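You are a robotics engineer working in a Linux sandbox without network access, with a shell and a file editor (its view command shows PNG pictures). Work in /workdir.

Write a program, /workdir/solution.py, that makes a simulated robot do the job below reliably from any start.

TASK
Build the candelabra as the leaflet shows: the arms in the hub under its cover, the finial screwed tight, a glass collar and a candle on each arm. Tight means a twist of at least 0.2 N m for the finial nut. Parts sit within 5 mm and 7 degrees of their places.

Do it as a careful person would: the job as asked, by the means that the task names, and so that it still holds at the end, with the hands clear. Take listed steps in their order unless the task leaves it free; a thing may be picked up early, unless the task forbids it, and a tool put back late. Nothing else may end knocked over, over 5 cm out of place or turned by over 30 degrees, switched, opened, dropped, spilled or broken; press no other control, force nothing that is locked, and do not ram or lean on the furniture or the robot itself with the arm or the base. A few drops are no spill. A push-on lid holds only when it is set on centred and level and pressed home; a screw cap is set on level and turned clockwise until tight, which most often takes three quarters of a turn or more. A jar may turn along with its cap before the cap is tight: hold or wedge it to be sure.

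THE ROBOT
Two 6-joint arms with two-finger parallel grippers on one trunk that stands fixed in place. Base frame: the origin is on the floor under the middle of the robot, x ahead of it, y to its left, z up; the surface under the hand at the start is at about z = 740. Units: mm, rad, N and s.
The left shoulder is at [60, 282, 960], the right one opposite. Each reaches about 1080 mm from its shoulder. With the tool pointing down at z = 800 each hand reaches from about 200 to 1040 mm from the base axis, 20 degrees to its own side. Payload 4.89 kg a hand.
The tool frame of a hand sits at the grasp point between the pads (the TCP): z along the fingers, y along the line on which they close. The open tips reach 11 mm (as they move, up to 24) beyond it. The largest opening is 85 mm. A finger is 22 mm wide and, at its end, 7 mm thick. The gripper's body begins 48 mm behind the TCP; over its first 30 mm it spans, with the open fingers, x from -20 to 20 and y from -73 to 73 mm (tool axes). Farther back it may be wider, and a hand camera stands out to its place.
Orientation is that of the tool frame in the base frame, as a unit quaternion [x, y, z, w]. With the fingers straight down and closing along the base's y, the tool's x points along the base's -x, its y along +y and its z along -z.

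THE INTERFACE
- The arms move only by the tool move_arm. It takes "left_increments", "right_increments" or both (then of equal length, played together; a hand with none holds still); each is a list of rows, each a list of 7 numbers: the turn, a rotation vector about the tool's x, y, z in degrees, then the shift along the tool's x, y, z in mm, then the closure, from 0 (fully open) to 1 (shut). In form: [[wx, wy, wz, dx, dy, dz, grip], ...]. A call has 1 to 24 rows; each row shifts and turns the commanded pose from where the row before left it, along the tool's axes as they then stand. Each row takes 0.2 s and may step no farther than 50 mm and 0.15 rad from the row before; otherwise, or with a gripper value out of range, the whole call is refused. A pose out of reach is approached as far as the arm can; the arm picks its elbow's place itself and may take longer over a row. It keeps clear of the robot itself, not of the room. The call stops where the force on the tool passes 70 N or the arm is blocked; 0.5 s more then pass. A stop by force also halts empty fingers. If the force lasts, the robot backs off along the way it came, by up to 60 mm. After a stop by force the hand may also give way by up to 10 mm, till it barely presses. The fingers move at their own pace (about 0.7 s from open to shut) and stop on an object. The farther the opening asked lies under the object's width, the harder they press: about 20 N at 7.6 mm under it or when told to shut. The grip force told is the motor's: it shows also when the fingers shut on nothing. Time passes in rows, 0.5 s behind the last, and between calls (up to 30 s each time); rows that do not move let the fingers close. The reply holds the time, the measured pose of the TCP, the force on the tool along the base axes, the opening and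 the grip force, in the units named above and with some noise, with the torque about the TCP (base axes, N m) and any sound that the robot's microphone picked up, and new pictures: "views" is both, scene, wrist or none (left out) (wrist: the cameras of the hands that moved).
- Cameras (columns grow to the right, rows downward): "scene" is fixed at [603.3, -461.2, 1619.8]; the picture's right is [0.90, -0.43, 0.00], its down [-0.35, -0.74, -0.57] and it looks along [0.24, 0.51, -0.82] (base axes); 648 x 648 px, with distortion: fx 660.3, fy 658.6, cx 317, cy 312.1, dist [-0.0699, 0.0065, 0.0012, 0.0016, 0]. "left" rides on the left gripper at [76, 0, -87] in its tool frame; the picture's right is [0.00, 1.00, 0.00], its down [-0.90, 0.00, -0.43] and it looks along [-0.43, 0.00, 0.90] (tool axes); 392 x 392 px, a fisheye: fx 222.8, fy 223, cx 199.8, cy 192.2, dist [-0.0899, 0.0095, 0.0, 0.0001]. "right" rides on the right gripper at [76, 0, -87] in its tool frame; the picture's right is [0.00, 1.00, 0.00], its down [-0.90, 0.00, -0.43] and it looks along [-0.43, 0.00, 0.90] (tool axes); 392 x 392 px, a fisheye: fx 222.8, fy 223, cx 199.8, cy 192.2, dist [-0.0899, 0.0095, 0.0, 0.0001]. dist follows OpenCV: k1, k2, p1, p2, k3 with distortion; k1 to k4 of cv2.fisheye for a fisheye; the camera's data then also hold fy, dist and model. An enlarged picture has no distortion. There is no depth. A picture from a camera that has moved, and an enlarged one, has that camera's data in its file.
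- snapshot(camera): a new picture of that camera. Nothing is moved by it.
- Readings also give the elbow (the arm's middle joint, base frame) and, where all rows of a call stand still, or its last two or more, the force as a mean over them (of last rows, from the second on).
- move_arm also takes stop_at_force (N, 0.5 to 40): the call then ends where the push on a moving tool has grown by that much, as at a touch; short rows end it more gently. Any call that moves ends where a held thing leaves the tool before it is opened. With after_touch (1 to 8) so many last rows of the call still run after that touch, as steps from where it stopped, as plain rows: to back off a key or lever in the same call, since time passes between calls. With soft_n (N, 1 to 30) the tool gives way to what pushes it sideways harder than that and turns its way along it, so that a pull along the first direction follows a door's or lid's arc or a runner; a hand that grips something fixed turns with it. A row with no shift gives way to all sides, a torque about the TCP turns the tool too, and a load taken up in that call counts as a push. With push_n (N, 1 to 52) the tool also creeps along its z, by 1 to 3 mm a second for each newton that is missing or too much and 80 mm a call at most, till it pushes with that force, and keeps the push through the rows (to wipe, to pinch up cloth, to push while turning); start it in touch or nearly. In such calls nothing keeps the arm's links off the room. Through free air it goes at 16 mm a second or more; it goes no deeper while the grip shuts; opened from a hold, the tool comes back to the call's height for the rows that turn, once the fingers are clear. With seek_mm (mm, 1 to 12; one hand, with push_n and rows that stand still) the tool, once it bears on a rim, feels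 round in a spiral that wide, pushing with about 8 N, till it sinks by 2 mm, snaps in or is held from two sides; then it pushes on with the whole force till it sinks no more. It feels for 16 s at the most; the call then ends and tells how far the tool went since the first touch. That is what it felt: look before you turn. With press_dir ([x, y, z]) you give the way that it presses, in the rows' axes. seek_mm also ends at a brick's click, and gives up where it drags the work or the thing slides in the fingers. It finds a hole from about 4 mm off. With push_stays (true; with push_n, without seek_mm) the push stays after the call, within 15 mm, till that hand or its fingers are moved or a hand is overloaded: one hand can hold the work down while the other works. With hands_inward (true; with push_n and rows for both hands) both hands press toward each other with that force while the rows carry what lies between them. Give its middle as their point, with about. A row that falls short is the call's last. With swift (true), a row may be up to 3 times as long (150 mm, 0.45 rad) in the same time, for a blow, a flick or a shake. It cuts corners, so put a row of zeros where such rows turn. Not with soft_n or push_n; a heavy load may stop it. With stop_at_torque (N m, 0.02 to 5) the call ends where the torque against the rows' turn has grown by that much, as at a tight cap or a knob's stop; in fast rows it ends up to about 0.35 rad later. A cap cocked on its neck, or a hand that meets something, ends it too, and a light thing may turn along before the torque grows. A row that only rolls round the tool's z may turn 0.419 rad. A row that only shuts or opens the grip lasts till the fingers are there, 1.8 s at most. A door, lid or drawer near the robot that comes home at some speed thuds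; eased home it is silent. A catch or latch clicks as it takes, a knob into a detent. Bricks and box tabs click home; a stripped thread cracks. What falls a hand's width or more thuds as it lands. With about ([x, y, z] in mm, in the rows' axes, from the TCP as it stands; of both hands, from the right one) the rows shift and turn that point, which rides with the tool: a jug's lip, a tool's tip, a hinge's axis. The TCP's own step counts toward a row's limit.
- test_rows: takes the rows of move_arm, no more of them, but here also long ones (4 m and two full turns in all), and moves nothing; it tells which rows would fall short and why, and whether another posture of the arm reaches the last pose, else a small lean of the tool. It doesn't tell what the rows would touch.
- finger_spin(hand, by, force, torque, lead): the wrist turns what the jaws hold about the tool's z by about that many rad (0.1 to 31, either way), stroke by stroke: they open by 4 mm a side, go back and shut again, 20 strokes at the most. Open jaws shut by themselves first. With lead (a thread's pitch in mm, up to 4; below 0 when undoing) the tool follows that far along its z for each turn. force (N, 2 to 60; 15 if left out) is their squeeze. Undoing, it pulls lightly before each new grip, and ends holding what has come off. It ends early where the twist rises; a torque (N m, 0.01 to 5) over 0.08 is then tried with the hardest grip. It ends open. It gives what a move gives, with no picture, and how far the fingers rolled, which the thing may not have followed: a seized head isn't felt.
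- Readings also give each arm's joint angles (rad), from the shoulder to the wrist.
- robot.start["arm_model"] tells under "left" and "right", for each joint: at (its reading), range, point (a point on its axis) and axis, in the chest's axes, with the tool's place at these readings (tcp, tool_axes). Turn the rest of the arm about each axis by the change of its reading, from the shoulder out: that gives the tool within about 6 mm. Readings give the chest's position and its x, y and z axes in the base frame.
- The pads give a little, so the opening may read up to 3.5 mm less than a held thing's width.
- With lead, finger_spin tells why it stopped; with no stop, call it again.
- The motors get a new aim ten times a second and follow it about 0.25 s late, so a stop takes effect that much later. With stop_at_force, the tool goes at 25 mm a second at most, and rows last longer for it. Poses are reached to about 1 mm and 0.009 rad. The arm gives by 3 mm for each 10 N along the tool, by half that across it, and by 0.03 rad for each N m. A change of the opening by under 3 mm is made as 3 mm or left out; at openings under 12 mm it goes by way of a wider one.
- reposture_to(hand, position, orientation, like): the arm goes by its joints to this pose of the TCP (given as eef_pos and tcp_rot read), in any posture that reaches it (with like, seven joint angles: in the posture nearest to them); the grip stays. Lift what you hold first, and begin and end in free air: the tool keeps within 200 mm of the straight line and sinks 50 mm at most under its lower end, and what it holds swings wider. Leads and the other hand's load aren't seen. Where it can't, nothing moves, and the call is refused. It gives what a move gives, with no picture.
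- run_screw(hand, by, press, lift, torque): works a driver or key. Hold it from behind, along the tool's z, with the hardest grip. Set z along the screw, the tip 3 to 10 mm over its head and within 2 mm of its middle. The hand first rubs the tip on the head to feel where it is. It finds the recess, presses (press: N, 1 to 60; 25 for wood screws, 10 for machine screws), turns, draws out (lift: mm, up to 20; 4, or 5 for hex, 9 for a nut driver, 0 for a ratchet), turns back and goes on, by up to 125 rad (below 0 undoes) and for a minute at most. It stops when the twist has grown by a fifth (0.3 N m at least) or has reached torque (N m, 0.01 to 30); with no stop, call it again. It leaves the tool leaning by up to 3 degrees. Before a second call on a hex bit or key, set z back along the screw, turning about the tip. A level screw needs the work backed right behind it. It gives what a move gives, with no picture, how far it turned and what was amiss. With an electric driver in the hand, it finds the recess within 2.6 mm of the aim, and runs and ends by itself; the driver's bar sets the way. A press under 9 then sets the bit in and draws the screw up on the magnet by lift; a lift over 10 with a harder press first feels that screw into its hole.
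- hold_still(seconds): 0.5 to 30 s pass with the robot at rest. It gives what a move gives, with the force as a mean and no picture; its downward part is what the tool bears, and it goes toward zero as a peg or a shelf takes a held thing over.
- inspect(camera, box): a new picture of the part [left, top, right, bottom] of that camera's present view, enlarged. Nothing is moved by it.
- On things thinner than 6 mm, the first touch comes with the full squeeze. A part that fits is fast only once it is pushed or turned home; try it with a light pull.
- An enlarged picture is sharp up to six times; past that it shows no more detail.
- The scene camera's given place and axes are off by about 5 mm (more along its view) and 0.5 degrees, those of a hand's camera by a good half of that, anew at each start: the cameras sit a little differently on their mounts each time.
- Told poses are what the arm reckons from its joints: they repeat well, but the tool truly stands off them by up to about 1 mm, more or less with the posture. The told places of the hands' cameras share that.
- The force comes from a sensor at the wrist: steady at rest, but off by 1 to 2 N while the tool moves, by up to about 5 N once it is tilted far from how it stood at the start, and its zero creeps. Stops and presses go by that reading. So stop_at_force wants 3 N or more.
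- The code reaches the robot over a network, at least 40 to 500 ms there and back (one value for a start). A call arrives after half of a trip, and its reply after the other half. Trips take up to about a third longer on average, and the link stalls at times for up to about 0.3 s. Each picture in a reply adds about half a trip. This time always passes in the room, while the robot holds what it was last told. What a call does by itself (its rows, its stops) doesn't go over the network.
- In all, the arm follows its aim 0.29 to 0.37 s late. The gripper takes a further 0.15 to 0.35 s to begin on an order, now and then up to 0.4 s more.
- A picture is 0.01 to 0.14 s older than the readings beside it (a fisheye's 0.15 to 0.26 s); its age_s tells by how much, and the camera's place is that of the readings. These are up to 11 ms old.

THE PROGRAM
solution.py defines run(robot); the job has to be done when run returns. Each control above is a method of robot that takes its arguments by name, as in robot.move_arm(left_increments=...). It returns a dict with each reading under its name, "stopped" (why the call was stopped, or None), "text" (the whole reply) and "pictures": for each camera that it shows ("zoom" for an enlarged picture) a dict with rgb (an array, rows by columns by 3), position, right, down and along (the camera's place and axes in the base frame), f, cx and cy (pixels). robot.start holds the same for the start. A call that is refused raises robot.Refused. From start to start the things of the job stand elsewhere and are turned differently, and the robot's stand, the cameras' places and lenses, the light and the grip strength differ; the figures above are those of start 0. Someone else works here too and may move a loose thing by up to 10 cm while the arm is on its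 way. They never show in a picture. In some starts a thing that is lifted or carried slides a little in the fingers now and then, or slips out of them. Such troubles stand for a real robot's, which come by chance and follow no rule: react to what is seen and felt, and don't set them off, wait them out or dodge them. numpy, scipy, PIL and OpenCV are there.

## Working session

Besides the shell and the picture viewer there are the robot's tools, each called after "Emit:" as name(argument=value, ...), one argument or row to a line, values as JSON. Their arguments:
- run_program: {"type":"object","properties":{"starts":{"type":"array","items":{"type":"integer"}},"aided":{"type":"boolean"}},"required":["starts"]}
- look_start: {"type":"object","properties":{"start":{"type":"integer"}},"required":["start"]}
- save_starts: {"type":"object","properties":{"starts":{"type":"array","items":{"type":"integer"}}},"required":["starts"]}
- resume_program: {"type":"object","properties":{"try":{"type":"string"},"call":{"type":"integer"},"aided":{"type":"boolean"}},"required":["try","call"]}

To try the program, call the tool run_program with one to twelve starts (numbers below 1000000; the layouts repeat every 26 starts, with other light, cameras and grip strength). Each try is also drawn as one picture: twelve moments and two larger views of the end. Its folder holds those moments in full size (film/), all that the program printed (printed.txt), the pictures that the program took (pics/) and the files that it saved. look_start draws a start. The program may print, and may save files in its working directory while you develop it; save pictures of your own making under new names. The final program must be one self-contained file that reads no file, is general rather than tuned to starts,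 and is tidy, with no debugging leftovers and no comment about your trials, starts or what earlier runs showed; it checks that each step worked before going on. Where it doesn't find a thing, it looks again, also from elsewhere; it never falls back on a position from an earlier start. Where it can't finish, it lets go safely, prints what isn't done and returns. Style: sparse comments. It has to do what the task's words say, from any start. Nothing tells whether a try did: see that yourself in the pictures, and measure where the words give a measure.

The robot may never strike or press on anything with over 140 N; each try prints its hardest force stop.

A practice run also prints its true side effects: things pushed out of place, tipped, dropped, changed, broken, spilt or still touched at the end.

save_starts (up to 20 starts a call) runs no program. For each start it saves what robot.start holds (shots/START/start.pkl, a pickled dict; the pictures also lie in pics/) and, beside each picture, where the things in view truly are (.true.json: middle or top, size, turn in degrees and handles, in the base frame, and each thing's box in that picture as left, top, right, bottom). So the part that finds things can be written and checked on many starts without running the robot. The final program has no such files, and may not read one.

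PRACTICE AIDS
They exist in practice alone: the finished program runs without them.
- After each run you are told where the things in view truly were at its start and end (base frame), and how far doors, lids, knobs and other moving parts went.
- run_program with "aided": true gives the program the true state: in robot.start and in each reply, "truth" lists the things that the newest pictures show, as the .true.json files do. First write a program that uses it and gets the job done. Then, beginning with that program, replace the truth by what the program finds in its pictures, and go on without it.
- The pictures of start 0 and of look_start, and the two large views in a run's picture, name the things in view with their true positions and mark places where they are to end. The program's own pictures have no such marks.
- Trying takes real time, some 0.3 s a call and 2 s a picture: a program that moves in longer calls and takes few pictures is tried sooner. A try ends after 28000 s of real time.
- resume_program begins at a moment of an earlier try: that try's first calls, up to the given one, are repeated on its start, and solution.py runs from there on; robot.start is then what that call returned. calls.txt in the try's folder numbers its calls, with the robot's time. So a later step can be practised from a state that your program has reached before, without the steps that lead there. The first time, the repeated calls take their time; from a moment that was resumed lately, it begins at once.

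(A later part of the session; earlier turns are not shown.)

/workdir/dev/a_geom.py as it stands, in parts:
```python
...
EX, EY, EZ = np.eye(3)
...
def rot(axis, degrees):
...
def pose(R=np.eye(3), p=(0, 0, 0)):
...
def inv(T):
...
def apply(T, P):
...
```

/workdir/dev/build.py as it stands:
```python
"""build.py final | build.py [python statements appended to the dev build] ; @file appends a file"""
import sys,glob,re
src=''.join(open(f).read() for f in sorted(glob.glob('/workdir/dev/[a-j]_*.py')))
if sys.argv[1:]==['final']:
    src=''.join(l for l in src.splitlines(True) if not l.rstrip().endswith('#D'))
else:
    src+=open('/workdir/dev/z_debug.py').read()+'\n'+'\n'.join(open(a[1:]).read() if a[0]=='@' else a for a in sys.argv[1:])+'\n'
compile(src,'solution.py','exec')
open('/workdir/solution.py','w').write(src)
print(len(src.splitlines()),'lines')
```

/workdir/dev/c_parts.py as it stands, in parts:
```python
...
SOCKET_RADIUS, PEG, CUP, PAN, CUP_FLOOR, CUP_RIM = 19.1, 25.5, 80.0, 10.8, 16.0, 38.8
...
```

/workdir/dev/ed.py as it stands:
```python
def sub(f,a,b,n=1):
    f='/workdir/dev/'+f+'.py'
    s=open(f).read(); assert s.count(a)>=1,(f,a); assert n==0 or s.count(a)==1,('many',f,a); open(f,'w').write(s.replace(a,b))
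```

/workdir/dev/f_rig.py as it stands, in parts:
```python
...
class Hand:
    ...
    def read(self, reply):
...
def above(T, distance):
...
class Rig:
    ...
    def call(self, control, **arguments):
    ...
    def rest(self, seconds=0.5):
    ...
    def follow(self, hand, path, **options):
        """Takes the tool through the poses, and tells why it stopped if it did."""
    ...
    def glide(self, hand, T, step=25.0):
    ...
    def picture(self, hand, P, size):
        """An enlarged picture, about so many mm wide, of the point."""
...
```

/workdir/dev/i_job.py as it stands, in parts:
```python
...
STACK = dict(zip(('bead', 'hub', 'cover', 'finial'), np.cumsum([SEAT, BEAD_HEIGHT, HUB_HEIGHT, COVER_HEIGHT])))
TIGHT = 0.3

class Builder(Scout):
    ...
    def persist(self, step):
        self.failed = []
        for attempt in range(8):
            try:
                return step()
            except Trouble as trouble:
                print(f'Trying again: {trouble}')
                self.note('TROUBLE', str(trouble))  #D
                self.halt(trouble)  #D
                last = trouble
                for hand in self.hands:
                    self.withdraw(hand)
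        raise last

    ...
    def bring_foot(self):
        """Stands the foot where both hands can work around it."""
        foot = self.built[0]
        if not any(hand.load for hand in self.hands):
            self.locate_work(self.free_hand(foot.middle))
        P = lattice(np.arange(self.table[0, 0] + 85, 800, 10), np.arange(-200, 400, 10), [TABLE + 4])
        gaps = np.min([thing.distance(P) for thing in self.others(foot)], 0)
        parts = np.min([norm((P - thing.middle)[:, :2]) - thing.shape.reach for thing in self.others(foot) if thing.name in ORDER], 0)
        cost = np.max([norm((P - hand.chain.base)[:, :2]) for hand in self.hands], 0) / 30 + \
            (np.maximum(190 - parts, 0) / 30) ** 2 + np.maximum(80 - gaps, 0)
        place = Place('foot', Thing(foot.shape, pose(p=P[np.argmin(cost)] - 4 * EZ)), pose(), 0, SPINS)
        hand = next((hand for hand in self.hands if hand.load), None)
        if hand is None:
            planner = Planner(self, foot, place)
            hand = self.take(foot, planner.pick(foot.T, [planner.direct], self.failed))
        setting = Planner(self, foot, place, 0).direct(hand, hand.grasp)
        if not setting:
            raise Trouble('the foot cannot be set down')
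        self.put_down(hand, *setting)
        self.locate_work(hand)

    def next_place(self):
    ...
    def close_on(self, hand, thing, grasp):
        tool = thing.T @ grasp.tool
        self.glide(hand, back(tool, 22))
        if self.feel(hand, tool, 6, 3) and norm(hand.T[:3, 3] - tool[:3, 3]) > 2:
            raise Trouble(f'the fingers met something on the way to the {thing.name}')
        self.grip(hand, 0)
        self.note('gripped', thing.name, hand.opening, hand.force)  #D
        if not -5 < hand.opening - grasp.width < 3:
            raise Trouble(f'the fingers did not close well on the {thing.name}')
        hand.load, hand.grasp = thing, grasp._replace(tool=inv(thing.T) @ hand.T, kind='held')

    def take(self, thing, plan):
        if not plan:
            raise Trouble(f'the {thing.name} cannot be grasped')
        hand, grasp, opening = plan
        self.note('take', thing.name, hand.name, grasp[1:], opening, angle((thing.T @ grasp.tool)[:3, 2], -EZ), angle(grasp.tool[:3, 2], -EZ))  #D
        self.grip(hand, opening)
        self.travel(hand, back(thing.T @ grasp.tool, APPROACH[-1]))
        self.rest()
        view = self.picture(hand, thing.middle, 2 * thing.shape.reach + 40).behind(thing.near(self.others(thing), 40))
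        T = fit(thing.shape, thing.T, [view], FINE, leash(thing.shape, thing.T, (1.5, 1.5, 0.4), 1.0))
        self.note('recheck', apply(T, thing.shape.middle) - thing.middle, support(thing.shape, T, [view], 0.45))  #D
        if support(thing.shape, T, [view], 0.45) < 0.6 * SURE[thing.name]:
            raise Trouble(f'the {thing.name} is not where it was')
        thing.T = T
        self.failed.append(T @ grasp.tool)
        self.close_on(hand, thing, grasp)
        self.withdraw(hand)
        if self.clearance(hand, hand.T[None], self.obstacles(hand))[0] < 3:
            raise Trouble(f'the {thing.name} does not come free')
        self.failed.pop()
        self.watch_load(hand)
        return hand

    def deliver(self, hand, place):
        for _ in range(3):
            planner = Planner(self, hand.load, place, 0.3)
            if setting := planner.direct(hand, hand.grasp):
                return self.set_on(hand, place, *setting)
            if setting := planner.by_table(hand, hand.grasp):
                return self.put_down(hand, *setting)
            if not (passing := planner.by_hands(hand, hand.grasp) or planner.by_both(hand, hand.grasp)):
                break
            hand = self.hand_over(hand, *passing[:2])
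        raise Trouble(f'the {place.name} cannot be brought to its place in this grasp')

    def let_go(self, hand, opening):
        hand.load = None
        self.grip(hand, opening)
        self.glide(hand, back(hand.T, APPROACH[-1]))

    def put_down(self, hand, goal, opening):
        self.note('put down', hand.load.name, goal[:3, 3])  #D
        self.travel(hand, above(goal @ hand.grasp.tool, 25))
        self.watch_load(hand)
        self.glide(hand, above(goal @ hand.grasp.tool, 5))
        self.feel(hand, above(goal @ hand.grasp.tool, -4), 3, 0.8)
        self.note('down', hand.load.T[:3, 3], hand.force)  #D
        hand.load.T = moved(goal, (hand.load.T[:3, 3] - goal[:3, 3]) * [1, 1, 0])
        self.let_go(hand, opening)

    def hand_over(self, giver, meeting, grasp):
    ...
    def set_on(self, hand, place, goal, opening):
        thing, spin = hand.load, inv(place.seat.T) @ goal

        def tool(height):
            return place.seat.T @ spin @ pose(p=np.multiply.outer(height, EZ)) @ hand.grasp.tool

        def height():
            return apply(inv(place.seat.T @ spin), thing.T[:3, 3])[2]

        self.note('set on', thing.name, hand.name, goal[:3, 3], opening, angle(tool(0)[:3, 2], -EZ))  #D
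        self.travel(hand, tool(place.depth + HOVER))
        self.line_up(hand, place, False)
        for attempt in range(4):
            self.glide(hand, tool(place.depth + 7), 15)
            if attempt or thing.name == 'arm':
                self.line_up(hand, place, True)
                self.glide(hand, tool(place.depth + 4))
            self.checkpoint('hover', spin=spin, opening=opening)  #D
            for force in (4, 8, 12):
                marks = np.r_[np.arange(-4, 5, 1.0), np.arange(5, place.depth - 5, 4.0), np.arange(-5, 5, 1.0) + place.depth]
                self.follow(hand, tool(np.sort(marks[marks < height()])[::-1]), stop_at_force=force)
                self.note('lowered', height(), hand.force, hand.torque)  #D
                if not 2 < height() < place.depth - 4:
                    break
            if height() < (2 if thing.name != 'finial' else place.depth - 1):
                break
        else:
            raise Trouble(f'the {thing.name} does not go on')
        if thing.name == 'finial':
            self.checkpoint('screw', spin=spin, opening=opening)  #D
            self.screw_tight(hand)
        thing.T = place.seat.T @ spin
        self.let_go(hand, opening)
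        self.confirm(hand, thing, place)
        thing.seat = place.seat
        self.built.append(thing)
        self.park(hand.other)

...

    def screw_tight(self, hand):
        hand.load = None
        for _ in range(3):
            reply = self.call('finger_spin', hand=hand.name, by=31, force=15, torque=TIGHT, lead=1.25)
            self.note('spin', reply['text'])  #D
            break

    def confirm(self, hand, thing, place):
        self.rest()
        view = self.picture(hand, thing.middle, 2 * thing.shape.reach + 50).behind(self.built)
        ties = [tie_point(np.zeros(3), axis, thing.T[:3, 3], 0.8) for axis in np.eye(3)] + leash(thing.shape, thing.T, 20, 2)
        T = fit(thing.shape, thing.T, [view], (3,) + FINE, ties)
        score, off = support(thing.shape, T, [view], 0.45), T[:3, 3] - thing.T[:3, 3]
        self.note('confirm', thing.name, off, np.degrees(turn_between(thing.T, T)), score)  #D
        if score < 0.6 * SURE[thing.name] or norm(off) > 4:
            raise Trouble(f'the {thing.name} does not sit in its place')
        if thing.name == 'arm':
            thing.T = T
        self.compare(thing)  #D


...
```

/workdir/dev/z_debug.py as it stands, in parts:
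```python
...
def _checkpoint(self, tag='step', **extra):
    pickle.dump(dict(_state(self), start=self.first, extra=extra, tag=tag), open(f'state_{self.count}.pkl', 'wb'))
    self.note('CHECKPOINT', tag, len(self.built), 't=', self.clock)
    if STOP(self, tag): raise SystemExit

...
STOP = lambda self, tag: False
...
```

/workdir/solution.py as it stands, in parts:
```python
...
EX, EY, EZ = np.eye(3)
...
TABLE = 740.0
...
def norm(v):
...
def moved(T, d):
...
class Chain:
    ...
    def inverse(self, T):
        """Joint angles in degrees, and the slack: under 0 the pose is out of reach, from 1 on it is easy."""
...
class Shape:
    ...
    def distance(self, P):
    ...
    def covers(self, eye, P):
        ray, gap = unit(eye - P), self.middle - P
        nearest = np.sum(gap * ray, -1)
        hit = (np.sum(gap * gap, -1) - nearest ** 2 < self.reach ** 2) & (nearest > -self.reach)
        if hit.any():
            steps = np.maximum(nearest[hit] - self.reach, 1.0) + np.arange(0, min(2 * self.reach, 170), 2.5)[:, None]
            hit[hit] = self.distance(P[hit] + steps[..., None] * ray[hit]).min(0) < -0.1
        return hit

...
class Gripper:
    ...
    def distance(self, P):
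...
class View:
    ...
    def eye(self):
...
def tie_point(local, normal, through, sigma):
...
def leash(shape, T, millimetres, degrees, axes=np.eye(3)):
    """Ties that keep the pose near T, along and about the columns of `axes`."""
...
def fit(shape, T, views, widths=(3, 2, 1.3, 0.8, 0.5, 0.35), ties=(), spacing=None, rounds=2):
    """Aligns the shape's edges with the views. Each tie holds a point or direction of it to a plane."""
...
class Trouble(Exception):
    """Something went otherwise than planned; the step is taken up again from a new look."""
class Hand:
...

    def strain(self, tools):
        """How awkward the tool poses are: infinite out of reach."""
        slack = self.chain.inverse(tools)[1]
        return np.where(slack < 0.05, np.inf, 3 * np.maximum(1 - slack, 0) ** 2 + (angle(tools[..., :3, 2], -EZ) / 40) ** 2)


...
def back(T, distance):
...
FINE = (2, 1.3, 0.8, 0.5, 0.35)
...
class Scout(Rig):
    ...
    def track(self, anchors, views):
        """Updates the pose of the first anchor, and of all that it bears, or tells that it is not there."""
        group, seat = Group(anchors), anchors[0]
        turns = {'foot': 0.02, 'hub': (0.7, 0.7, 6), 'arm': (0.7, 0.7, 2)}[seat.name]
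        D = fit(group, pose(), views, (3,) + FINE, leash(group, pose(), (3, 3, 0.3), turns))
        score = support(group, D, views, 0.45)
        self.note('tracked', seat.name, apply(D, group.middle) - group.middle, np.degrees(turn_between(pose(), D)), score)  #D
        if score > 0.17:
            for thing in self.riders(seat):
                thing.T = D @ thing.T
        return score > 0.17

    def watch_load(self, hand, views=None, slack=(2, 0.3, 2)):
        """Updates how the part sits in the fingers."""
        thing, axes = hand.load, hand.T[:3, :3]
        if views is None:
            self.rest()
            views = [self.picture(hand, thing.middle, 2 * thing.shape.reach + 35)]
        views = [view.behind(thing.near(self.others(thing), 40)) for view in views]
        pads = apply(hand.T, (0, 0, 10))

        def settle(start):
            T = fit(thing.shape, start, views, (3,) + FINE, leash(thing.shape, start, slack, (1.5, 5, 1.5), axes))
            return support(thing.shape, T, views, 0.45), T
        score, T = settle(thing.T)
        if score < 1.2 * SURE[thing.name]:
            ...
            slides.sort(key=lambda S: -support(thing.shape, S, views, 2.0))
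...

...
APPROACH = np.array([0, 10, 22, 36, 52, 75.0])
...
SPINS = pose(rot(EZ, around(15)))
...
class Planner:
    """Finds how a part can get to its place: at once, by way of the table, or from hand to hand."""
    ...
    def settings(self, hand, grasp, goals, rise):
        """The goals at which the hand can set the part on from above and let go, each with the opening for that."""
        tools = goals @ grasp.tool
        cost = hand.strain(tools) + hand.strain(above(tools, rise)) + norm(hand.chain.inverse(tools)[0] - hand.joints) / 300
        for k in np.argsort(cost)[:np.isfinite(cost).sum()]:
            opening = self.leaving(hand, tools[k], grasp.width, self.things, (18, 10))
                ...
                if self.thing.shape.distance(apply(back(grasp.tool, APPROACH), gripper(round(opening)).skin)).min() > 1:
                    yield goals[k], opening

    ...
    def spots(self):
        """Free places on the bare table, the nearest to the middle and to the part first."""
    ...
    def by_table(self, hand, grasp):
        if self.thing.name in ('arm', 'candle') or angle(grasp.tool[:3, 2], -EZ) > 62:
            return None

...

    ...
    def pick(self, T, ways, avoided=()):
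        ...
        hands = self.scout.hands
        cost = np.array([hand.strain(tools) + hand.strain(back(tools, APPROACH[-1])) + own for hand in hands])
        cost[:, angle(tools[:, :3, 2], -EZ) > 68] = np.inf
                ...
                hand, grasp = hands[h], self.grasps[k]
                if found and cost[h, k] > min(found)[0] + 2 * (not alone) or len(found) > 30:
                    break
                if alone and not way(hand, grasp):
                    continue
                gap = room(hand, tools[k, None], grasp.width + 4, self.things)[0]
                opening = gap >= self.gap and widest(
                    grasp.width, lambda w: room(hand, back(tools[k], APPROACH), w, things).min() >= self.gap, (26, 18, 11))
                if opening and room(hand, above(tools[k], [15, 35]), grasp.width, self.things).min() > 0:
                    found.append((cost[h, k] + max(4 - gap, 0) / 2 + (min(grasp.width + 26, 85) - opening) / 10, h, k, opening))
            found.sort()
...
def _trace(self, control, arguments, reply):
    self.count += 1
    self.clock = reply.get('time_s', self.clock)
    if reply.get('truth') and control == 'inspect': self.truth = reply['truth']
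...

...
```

View /workdir/m1.png

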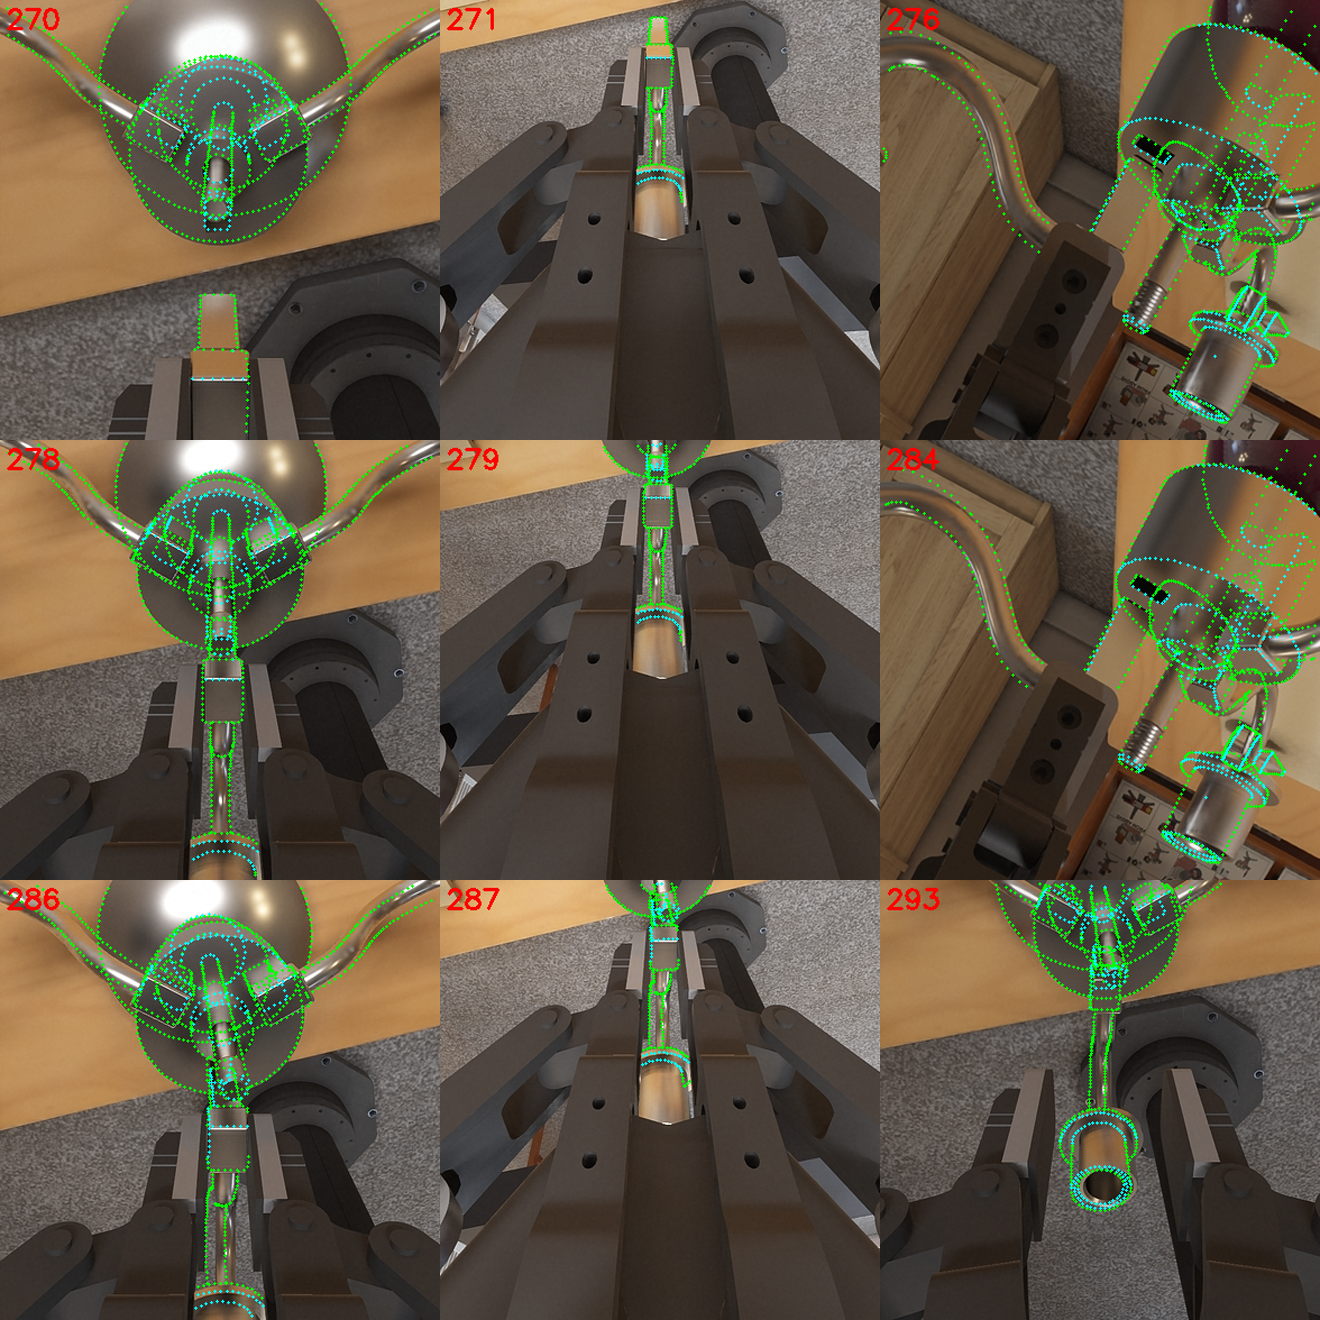

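```bash
cd /workdir; cat > /tmp/x1.py <<'E'
def EXPERIMENT(b, extra):
    h=[h for h in b.hands if h.load][0]; th=h.load; place=b.next_place(); spin=extra['spin']
    G=place.seat.T@spin; g=h.grasp.tool
    def tool(z,dx,dy,yaw=0): return G@pose(rot(EZ,yaw),(dx,dy,z))@g
    def height(): return apply(inv(G),th.T[:3,3])
    def trial(dx,dy,yaw=0):
        b.glide(h,tool(PEG+3,dx,dy,yaw))
        out=[]
        for force in (3,9):
            b.follow(h,np.array([tool(z,dx,dy,yaw) for z in np.arange(height()[2]-1,PEG-7,-1.0)]),stop_at_force=force)
            out.append(round(height()[2]-PEG,1))
            if height()[2]<PEG-4: break
        print((dx,dy,yaw),out,(height()[:2]-(dx,dy)).round(1),(h.force@G[:3,:3]).round(1),end=' | ')
        b.glide(h,above(h.T,PEG+3-height()[2]))
    for dx in (.5,-.5,1,-1,1.5,-1.5,2.2,-2.2): trial(dx,0)
    print()
    for dy in (.5,-.5,1,-1,1.5,-1.5,2.2,-2.2): trial(0,dy)
    print()
    for yaw in (4,-4,8): trial(0,0,yaw)
    print()
    for dx,dy in ((2.5,0),(-1.8,1.8)):
        b.glide(h,tool(PEG+2,dx,dy))
        r=b.call('move_arm',left_increments=[[0,0,0,0,0,0,1]]*3,push_n=8,seek_mm=4,press_dir=list(-EZ@h.T[:3,:3]))
        print('seek',height(),r['stopped'],r['text'].split('chest axes')[1][54:300],r['time_s'])
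        b.glide(h,above(h.T,PEG+3-height()[2]))
    b.rest(); b.picture(h,place.seat.middle,120); print([(t['centre'],t['yaw']) for t in b.truth if t['name'] in('arm hub','candelabra foot')])
E
python3 dev/build.py "RESUME='/workdir/runs/012_start0/state_179.pkl'" @/tmp/x1.py
```

```text
1929 lines
```

Emit:
resume_program(
  try="012_start0",
  call=179,
  aided=true,
)

```text
start 0: the program ran to its end; ended at 301 s after 1 calls; force stops 0; side effects: none; picture: runs/016_start0/film.png
truly, at the start (base frame, mm): candelabra foot middle [866.0, 149.0, 821.0], turned -130.0 degrees; glass bead middle [736.0, 297.0, 771.0], turned -71.0 degrees; hub cover middle [657.0, -151.0, 756.0], turned 37.0 degrees; arm hub middle [893.0, 303.0, 769.0], turned -147.0 degrees; candelabra arm middle [628.0, 431.0, 756.0], turned 120.0 degrees; glass collar middle [769.0, -82.0, 758.0], turned 180.0 degrees; short candle middle [873.0, -89.0, 795.0], turned -80.0 degrees; candelabra arm middle [786.0, 451.0, 784.0], turned -91.0 degrees; glass collar middle [823.0, -183.0, 758.0], turned -94.0 degrees; short candle middle [886.0, -163.0, 795.0], turned -80.0 degrees; candelabra arm middle [940.0, 435.0, 755.0], turned -75.0 degrees; glass collar middle [818.0, -261.0, 758.0], turned -80.0 degrees; short candle middle [900.0, -237.0, 795.0], turned -80.0 degrees; finial nut middle [727.0, -262.0, 761.0], turned 56.0 degrees; parts board middle [803.0, -178.0, 752.0], turned -80.0 degrees; parts board middle [785.0, 399.0, 754.0], turned -91.0 degrees
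truly, at the end (base frame, mm): candelabra foot middle [690.0, 100.0, 821.0], turned -141.0 degrees; glass bead middle [690.0, 99.0, 803.0], turned -81.0 degrees; hub cover middle [657.0, -151.0, 756.0], turned 37.0 degrees; arm hub middle [690.0, 100.0, 847.0], turned -165.0 degrees; candelabra arm middle [628.0, 431.0, 756.0], turned 120.0 degrees; glass collar middle [769.0, -82.0, 758.0], turned 180.0 degrees; short candle middle [873.0, -89.0, 795.0], turned -80.0 degrees; candelabra arm middle [786.0, 451.0, 784.0], turned -91.0 degrees; glass collar middle [823.0, -183.0, 758.0], turned -94.0 degrees; short candle middle [886.0, -163.0, 795.0], turned -80.0 degrees; candelabra arm middle [940.0, 435.0, 755.0], turned -75.0 degrees; glass collar middle [818.0, -261.0, 758.0], turned -80.0 degrees; short candle middle [900.0, -237.0, 795.0], turned -80.0 degrees; finial nut middle [727.0, -262.0, 761.0], turned 56.0 degrees; parts board middle [803.0, -178.0, 752.0], turned -80.0 degrees; parts board middle [785.0, 399.0, 754.0], turned -91.0 degrees
GAVE UP 3 the arm slipped out of the fingers
```

```bash
cd /workdir; cat runs/016_start0/printed.txt
```

```text
GAVE UP 3 the arm slipped out of the fingers
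```

```bash
cd /workdir; cat runs/016_start0/trace.txt; cat runs/016_start0/calls.txt | tail -5; grep -E '^(16[0-9]|17[0-9]|180) ' runs/012_start0/trace.txt | cut -c1-130; sed -n 160,182p runs/012_start0/calls.txt
```

```text
180 t=301.0 move_arm {'left_increments': 2} [696.7, 76.1, 910.2] [0.2, -0.3, -0.2] [0.02, 0.03, 0.0] 0.0  left joints allow a turn about the tool's z of: [1.92, -4.014]
176 298.0 s hold_still
177 298.1 s inspect
178 298.2 s inspect
179 299.7 s move_arm
180 301.0 s move_arm
160 t=274.0 hold_still {'seconds': 0.5}   
161 t=274.0 inspect {'camera': 'left'}   
162 t=275.7 move_arm {'left_increments': 3} [785.7, 492.3, 826.7] [-0.1, -0.1, 0.1] [0.0, -0.02, 0.0] 38.1  left joints allow a tu
163 t=278.1 move_arm {'left_increments': 8, 'stop_at_force': 6} [786.3, 491.9, 804.1] [-0.4, -0.1, 0.2] [0.01, -0.05, -0.01] 38.1 
164 t=279.6 move_arm {'left_increments': 1} [786.2, 491.9, 804.1] [-0.6, 0.0, 0.4] [0.01, -0.02, -0.02] 12.0  left joints allow a 
165 t=281.8 move_arm {'left_increments': 7, 'stop_at_force': 22} [785.9, 491.5, 839.3] [-0.2, -0.1, -1.0] [0.04, -0.03, -0.03] 12.
166 t=283.0 hold_still {'seconds': 0.5}   
167 t=283.0 inspect {'camera': 'left'}   
168 t=287.0 move_arm {'left_increments': 15} [696.1, 76.4, 977.5] [0.1, 0.1, -0.6] [0.01, 0.03, -0.02] 12.0  left joints allow a t
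169 t=288.1 hold_still {'seconds': 0.5}   
170 t=288.1 inspect {'camera': 'left'}   
171 t=288.1 inspect {'camera': 'left'}   
172 t=290.4 move_arm {'left_increments': 5} [697.3, 76.4, 915.5] [0.0, -0.6, -0.7] [0.12, 0.01, -0.01] 12.0  left joints allow a t
173 t=297.4 move_arm {'right_increments': 23} [591.0, 147.2, 938.6] [2.4, 0.5, 2.4] [0.03, 0.45, -0.11] 85.1  right joints allow a
174 t=298.6 hold_still {'seconds': 0.5}   
175 t=298.6 inspect {'camera': 'right'}   
176 t=299.9 hold_still {'seconds': 0.5}   
177 t=299.9 inspect {'camera': 'left'}   
178 t=299.9 inspect {'camera': 'left'}   
179 t=301.6 move_arm {'left_increments': 1} [696.5, 77.0, 911.5] [0.1, -0.6, -0.2] [0.11, 0.02, -0.01] 12.0  left joints allow a t
180 t=306.4 move_arm {'left_increments': 23, 'stop_at_force': 4} [696.8, 76.5, 882.5] [0.0, -0.5, 0.1] [0.09, 0.01, 0.0] 12.0 stop
160 274.0 s hold_still
161 274.1 s inspect
162 275.7 s move_arm
163 278.1 s move_arm
164 279.6 s move_arm
165 281.8 s move_arm
166 283.0 s hold_still
167 283.1 s inspect
168 287.0 s move_arm
169 288.1 s hold_still
170 288.2 s inspect
171 288.4 s inspect
172 290.4 s move_arm
173 297.4 s move_arm
174 298.6 s hold_still
175 298.7 s inspect
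176 299.9 s hold_still
177 300.0 s inspect
178 300.1 s inspect
179 301.6 s move_arm
180 306.4 s move_arm
181 307.7 s move_arm
182 309.0 s move_arm
```

View /workdir/runs/016_start0/film.png

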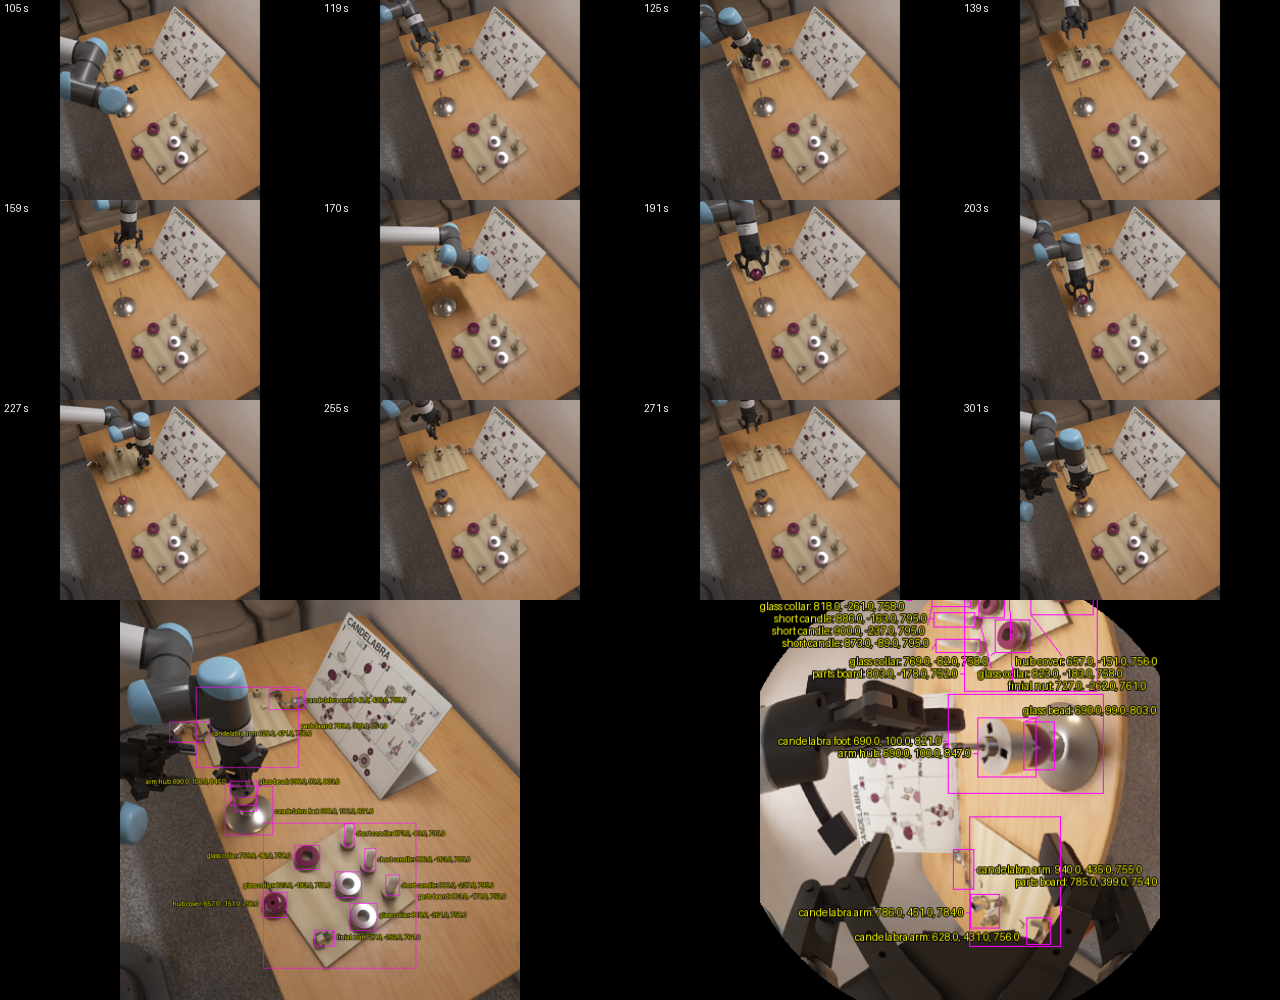

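```bash
cd /workdir; python3 - <<'E'
exec(open('dev/ed.py').read())
sub('z_debug',"    if STOP(self, tag)","    self.extra = extra\n    if STOP(self, tag)")
E
sed -i 's/def EXPERIMENT(b, extra)/def exp(b, extra)/' /tmp/x1.py; python3 dev/build.py "RESUME='/workdir/runs/012_start0/state_150.pkl'" @/tmp/x1.py "STOP=lambda b,tag: tag=='hover' and not exp(b,b.extra)"
```

```text
1931 lines
```

Emit:
resume_program(
  try="012_start0",
  call=150,
  aided=true,
)

```text
start 0: the program ran to its end; ended at 389 s after 98 calls; force stops 0; side effects: cand arm1 is still touched; picture: runs/017_start0/film.png
truly, at the start (base frame, mm): candelabra foot middle [866.0, 149.0, 821.0], turned -130.0 degrees; glass bead middle [736.0, 297.0, 771.0], turned -71.0 degrees; hub cover middle [657.0, -151.0, 756.0], turned 37.0 degrees; arm hub middle [893.0, 303.0, 769.0], turned -147.0 degrees; candelabra arm middle [628.0, 431.0, 756.0], turned 120.0 degrees; glass collar middle [769.0, -82.0, 758.0], turned 180.0 degrees; short candle middle [873.0, -89.0, 795.0], turned -80.0 degrees; candelabra arm middle [786.0, 451.0, 784.0], turned -91.0 degrees; glass collar middle [823.0, -183.0, 758.0], turned -94.0 degrees; short candle middle [886.0, -163.0, 795.0], turned -80.0 degrees; candelabra arm middle [940.0, 435.0, 755.0], turned -75.0 degrees; glass collar middle [818.0, -261.0, 758.0], turned -80.0 degrees; short candle middle [900.0, -237.0, 795.0], turned -80.0 degrees; finial nut middle [727.0, -262.0, 761.0], turned 56.0 degrees; parts board middle [803.0, -178.0, 752.0], turned -80.0 degrees; parts board middle [785.0, 399.0, 754.0], turned -91.0 degrees
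truly, at the end (base frame, mm): candelabra foot middle [690.0, 100.0, 821.0], turned -141.0 degrees; glass bead middle [690.0, 99.0, 803.0], turned -85.0 degrees; hub cover middle [657.0, -151.0, 756.0], turned 37.0 degrees; arm hub middle [889.0, 296.0, 769.0], turned -149.0 degrees; candelabra arm middle [628.0, 431.0, 756.0], turned 120.0 degrees; glass collar middle [769.0, -82.0, 758.0], turned 180.0 degrees; short candle middle [873.0, -89.0, 795.0], turned -80.0 degrees; candelabra arm middle [722.0, 44.0, 957.0], turned -60.0 degrees; glass collar middle [823.0, -183.0, 758.0], turned -94.0 degrees; short candle middle [886.0, -163.0, 795.0], turned -80.0 degrees; candelabra arm middle [940.0, 435.0, 755.0], turned -75.0 degrees; glass collar middle [818.0, -261.0, 758.0], turned -80.0 degrees; short candle middle [900.0, -237.0, 795.0], turned -80.0 degrees; finial nut middle [727.0, -262.0, 761.0], turned 56.0 degrees; parts board middle [785.0, 399.0, 754.0], turned -91.0 degrees; parts board middle [803.0, -178.0, 752.0], turned -80.0 degrees
Trying again: the hub was not where it had been
Trying again: the hub was not where it had been
Trying again: the hub was not where it had been
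Trying again: the hub was not where it had been
Trying again: the hub was not where it had been
Trying again: the hub was not where it had been
Trying again: the hub was not where it had been
Trying again: the hub was not where it had been
GAVE UP 3 the hub was not where it had been
```

```bash
cd /workdir; cat runs/017_start0/printed.txt; grep -v aligned runs/017_start0/log.txt | cut -c1-150
```

```text
Trying again: the hub was not where it had been
Trying again: the hub was not where it had been
Trying again: the hub was not where it had been
Trying again: the hub was not where it had been
Trying again: the hub was not where it had been
Trying again: the hub was not where it had been
Trying again: the hub was not where it had been
Trying again: the hub was not where it had been
GAVE UP 3 the hub was not where it had been
 157    84s examined arm (([785.83 450.75 783.76], 0.57, 0.37), ([785.83 450.75 783.76], 0.57, 0.37), ([785.83 450.75 783.76], 0.57, 0.37))
 157    84s    truth arm at [785.83 450.75 783.76] err [-0.17 -0.25 -0.24] tilt 0.57 0 yaw -90.95 -91.00
 157    85s take arm left (11.50, 0.00, 10) 37.50 0.57 0.00
 161    90s recheck [-0.48 -1.13 0.34] 0.38
 164    93s gripped arm 12.00 [-0.20 0.30 0.40]
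 167    96s load arm 0.31 [0.36 -0.37 -0.53] [-1.00 -0.00 -0.16]
 167    96s set on arm left [695.06 80.84 856.18] 29.50 0.94
 171   101s load arm 0.37 [0.03 -0.24 -0.03] [-0.22 -0.21 0.31]
 171   101s tracked hub [-0.09 -1.28 -0.00] [0.12 0.03 -2.22] 0.04
 178   115s work [689.24 99.93 821.11] [0.00 0.00 3.71] 0.21
 178   115s TROUBLE the hub was not where it had been
 178   115s CHECKPOINT trouble 3 t= 300.50
 178   115s set on arm left [695.36 81.84 855.81] 29.50 1.17
 182   118s load arm 0.36 [-0.09 -0.05 0.11] [-0.02 0.05 -0.00]
 182   118s tracked hub [0.53 -1.87 0.00] [0.12 0.02 -1.90] 0.04
 188   127s work [689.13 99.33 821.41] [-0.00 0.00 9.50] 0.22
 188   127s TROUBLE the hub was not where it had been
 188   127s CHECKPOINT trouble 3 t= 313.30
 188   127s set on arm left [698.16 82.50 856.11] 29.50 1.19
 192   130s load arm 0.34 [0.05 0.03 0.04] [0.06 0.09 -0.08]
 192   130s tracked hub [-0.80 -1.53 -0.01] [0.00 0.05 -2.33] 0.03
 198   139s work [688.99 99.82 821.08] [0.00 0.01 -2.01] 0.22
 198   139s TROUBLE the hub was not where it had been
 198   139s CHECKPOINT trouble 3 t= 326.40
 198   139s set on arm left [697.42 82.69 855.78] 29.50 1.14
 202   143s load arm 0.37 [0.02 0.02 -0.02] [-0.04 0.11 -0.06]
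 202   143s tracked hub [0.96 -1.79 -0.00] [-0.10 0.06 0.30] 0.04
 208   151s work [688.97 99.57 821.11] [0.00 0.00 4.34] 0.22
 208   151s TROUBLE the hub was not where it had been
 208   151s CHECKPOINT trouble 3 t= 338.90
 208   151s set on arm left [698.68 83.11 855.80] 29.50 1.19
 212   154s load arm 0.29 [-0.03 -0.09 0.12] [0.09 -0.08 0.15]
 212   154s tracked hub [-0.09 -1.57 -0.00] [-0.08 -0.00 -1.62] 0.04
 218   164s work [689.15 99.62 821.23] [0.00 0.00 -2.65] 0.22
 218   164s TROUBLE the hub was not where it had been
 218   164s CHECKPOINT trouble 3 t= 352.00
 218   164s set on arm left [698.09 82.74 855.93] 29.50 1.10
 222   167s load arm 0.34 [0.03 0.09 0.01] [0.01 0.05 -0.08]
 222   167s tracked hub [0.26 -1.66 0.00] [-0.05 0.01 -1.11] 0.04
 228   175s work [689.14 99.81 820.99] [0.00 0.00 2.74] 0.22
 228   175s TROUBLE the hub was not where it had been
 228   175s CHECKPOINT trouble 3 t= 364.40
 228   176s set on arm left [698.87 83.37 855.68] 29.50 1.10
 232   178s load arm 0.32 [-0.15 -0.11 0.14] [0.21 0.03 0.07]
 232   178s tracked hub [0.05 -1.73 -0.00] [-0.14 -0.05 -2.69] 0.04
 238   188s work [688.98 99.69 821.51] [0.00 0.00 -0.42] 0.23
 238   188s TROUBLE the hub was not where it had been
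 238   188s CHECKPOINT trouble 3 t= 377.60
 238   188s set on arm left [698.60 83.18 856.20] 29.50 0.89
 242   191s load arm 0.33 [-0.03 -0.04 0.08] [-0.19 0.02 -0.05]
 242   191s tracked hub [0.71 -1.41 0.00] [-0.22 -0.02 -1.72] 0.04
 248   199s work [689.15 99.77 820.84] [0.00 0.00 -5.38] 0.22
 248   199s TROUBLE the hub was not where it had been
 248   199s CHECKPOINT trouble 3 t= 388.50
```

```bash
cd /workdir
python3 - <<'E'
exec(open('dev/ed.py').read())
# strain with a margin
sub('f_rig','''    def strain(self, tools):''','''    def strain(self, tools, margin=0.05):''')
sub('f_rig',"np.where(slack < 0.05, np.inf,","np.where(slack < margin, np.inf,")
sub('h_plan','''        """The goals at which the hand can set the part on from above and let go, each with the opening for that."""
        tools = goals @ grasp.tool
        cost = hand.strain(tools) + hand.strain(above(tools, rise)) + norm(hand.chain.inverse(tools)[0] - hand.joints) / 300
''','''        """The goals at which the hand can set the part on from above and let go, each with that opening and its cost."""
        tools, margin = goals @ grasp.tool, 0.05 + 0.12 * self.gap
        cost = (hand.strain(tools, margin) + hand.strain(above(tools, rise), margin)) / 2
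        cost += norm(hand.chain.inverse(tools)[0] - hand.joints) / 300
''')
sub('h_plan',"yield goals[k], opening","yield goals[k], opening, cost[k]")
sub('h_plan',"if self.thing.name in ('arm', 'candle') or angle","if self.thing.name == 'arm' or angle")
sub('h_plan',"hand.strain(back(tools, APPROACH[-1])) + own for hand in hands])","hand.strain(back(tools, APPROACH[-1])) + own +\n                         norm(T[:3, 3] - hand.chain.base) / 250 for hand in hands])")
sub('h_plan',"cost = np.array([hand.strain(tools) + ","cost = np.array([hand.strain(tools, 0.15) + ")
sub('h_plan',"""                if found and cost[h, k] > min(found)[0] + 2 * (not alone) or len(found) > 30:
                    break
                if alone and not way(hand, grasp):
                    continue
""","""                if found and cost[h, k] > min(found)[0] + 2 * (not alone) or len(found) > 30:
                    break
                setting = way(hand, grasp) if alone else (None, None, 0)
                if not setting or found and alone and cost[h, k] + setting[2] > min(found)[0]:
                    continue
""")
sub('h_plan',"found.append((cost[h, k] + max(4 - gap, 0) / 2 + (min(grasp.width + 26, 85) - opening) / 10, h, k, opening))",
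 "tight = max(4 - gap, 0) / 2 + (min(grasp.width + 26, 85) - opening) / 10\n                    found.append((cost[h, k] + setting[2] + tight, h, k, opening))")
sub('i_job',"self.put_down(hand, *setting)\n        self.locate","self.put_down(hand, *setting[:2])\n        self.locate")
sub('i_job',"return self.set_on(hand, place, *setting)","return self.set_on(hand, place, *setting[:2])")
sub('i_job',"return self.put_down(hand, *setting)","return self.put_down(hand, *setting[:2])")
sub('i_job',"""            hand = self.hand_over(hand, *passing[:2])
""","""            hand = self.hand_over(hand, *passing[:2])
        self.lay_aside(hand)
""")
sub('i_job',"""    def let_go(self""",'''    def lay_aside(self, hand):
        """Puts the held part on a free place of the table, in the way that it lay before."""
        thing, planner = hand.load, Planner(self, hand.load, None, 0.3)
        tilts = [self.attitude] + [rot(EX, tilt) for tilt in (0, 90, -90)]
        for R, spot in itertools.product(tilts, planner.spots()):
            goals = moved(SPINS @ pose(R, -R @ thing.shape.middle), spot)
            goals = above(goals, TABLE - apply(goals[0], thing.shape.skin)[:, 2].min())
            planner.gap = 0.0
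            if setting := next(planner.settings(hand, hand.grasp, goals, 25), None):
                return self.put_down(hand, *setting[:2])

    def let_go(self''')
sub('i_job',"""        thing.T = T
        self.failed.append""","""        thing.T, self.attitude = T, T[:3, :3]
        self.failed.append""")
sub('z_debug',"    self.failed = []","    self.failed, self.attitude = [], np.eye(3)")
# insertion
s=open('dev/i_job.py').read()
a=s.index("            for force in (4, 8, 12):"); b=s.index("        self.let_go(hand, opening)\n        self.confirm")
s=s[:a]+'''            for force in (4, 8, 12):
                marks = np.r_[np.arange(-7, 5, 1.0), np.arange(5, place.depth - 5, 4.0), np.arange(-5, 5, 1.0) + place.depth]
                self.follow(hand, tool(np.sort(marks[marks < height()])[::-1]), stop_at_force=force)
                self.note('lowered', height(), hand.force, hand.torque)  #D
                if not home < height() < place.depth - 4:
                    break
            if height() < home:
                break
        else:
            raise Trouble(f'the {thing.name} does not go on')
        if thing.name == 'finial':
            self.checkpoint('screw', spin=spin, opening=opening)  #D
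            self.screw_tight(hand, tool(0))
        thing.T = place.seat.T @ spin @ pose(rot(EY, SAG if thing.name == 'arm' else 0))
'''+s[b:]
s=s.replace("        thing, spin = hand.load, inv(place.seat.T) @ goal\n","        thing, spin = hand.load, inv(place.seat.T) @ goal\n        home = 2.0 + THREAD * (thing.name == 'finial')\n")
s=s.replace("TIGHT = 0.3","THREAD, PITCH, TIGHT, ENOUGH = 8.0, 1.25, 0.32, 0.25\nSAG = 1.5")
a=s.index("    def screw_tight("); b=s.index("    def confirm(")
s=s[:a]+'''    def screw_tight(self, hand, seated):
        """Spins the nut down its thread until the wrist feels the torque; `seated` is the tool's pose on the tight nut."""
        hand.load, rolled, needed = None, 0.0, 2 * np.pi * THREAD / PITCH
        for _ in range(6):
            torque = TIGHT if rolled < 1.15 * needed else ENOUGH
            reply = self.call('finger_spin', hand=hand.name, by=float(np.clip(1.15 * needed - rolled, 4, 31)), force=25,
                              torque=torque, lead=PITCH)
            rolled += abs(reply['fingers rolled'])
            self.note('spin', rolled, reply['stopped'], hand.T[:3, 3], hand.opening)  #D
            if 'torque' in (reply['stopped'] or ''):
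                return
            self.glide(hand, pose(hand.T[:3, :3], seated[:3, 3] + EZ * THREAD * max(1 - rolled / needed, 0)))
        raise Trouble('the finial does not get tight')

'''+s[b:]
open('dev/i_job.py','w').write(s)
sub('i_job',"self.note('gripped', thing.name, hand.opening, hand.force)","self.note('gripped', thing.name, hand.opening, hand.force, self.last[hand.name + '_grip_force'])")
sub('z_debug',"    self.count += 1\n","    self.count += 1; self.last = reply\n")
# tracking
sub('g_look',"""        turns = {'foot': 0.02, 'hub': (0.7, 0.7, 6), 'arm': (0.7, 0.7, 2)}[seat.name]
        D = fit(group, pose(), views, (3,) + FINE, leash(group, pose(), (3, 3, 0.3), turns))
""","""        turns = {'foot': 0.02, 'hub': (0.7, 0.7, 6), 'arm': (0.7, 0.7, 3)}[seat.name]
        ties = leash(group, pose(), (3, 3, 50), turns) + [tie_point(seat.T[:3, 3], EZ, seat.T[:3, 3], 0.3)]
        D = fit(group, pose(), views, (3,) + FINE, ties)
""")
sub('g_look',"leash(thing.shape, start, slack, (1.5, 5, 1.5), axes))","leash(thing.shape, start, slack, turns, axes))")
sub('g_look',"        pads = apply(hand.T, (0, 0, 10))\n","        pads, turns = apply(hand.T, (0, 0, 10)), (0.4, 5, 0.4) if hand.grasp.width < 15 else (1.5, 5, 1.5)\n")
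sub('b_shapes',"hit[hit] = self.distance(P[hit] + steps[..., None] * ray[hit]).min(0) < -0.1","hit[hit] = (self.distance(P[hit] + steps[..., None] * ray[hit]) < np.minimum(0.1 * steps - 0.2, 0.8)).any(0)")
E
python3 dev/build.py @/tmp/x1.py "STOP=lambda b,tag: tag=='hover' and len(b.built)==3 and not exp(b,b.extra)"; sed -i 's/left_increments=\[\[0,0,0,0,0,0,1\]\]\*3/**{h.name+"_increments":[[0,0,0,0,0,0,1]]*3}/' solution.py /tmp/x1.py; grep -n '_increments":' solution.py
```

```text
1956 lines
1951:        r=b.call('move_arm',**{h.name+"_increments":[[0,0,0,0,0,0,1]]*3},push_n=8,seek_mm=4,press_dir=list(-EZ@h.T[:3,:3]))
```

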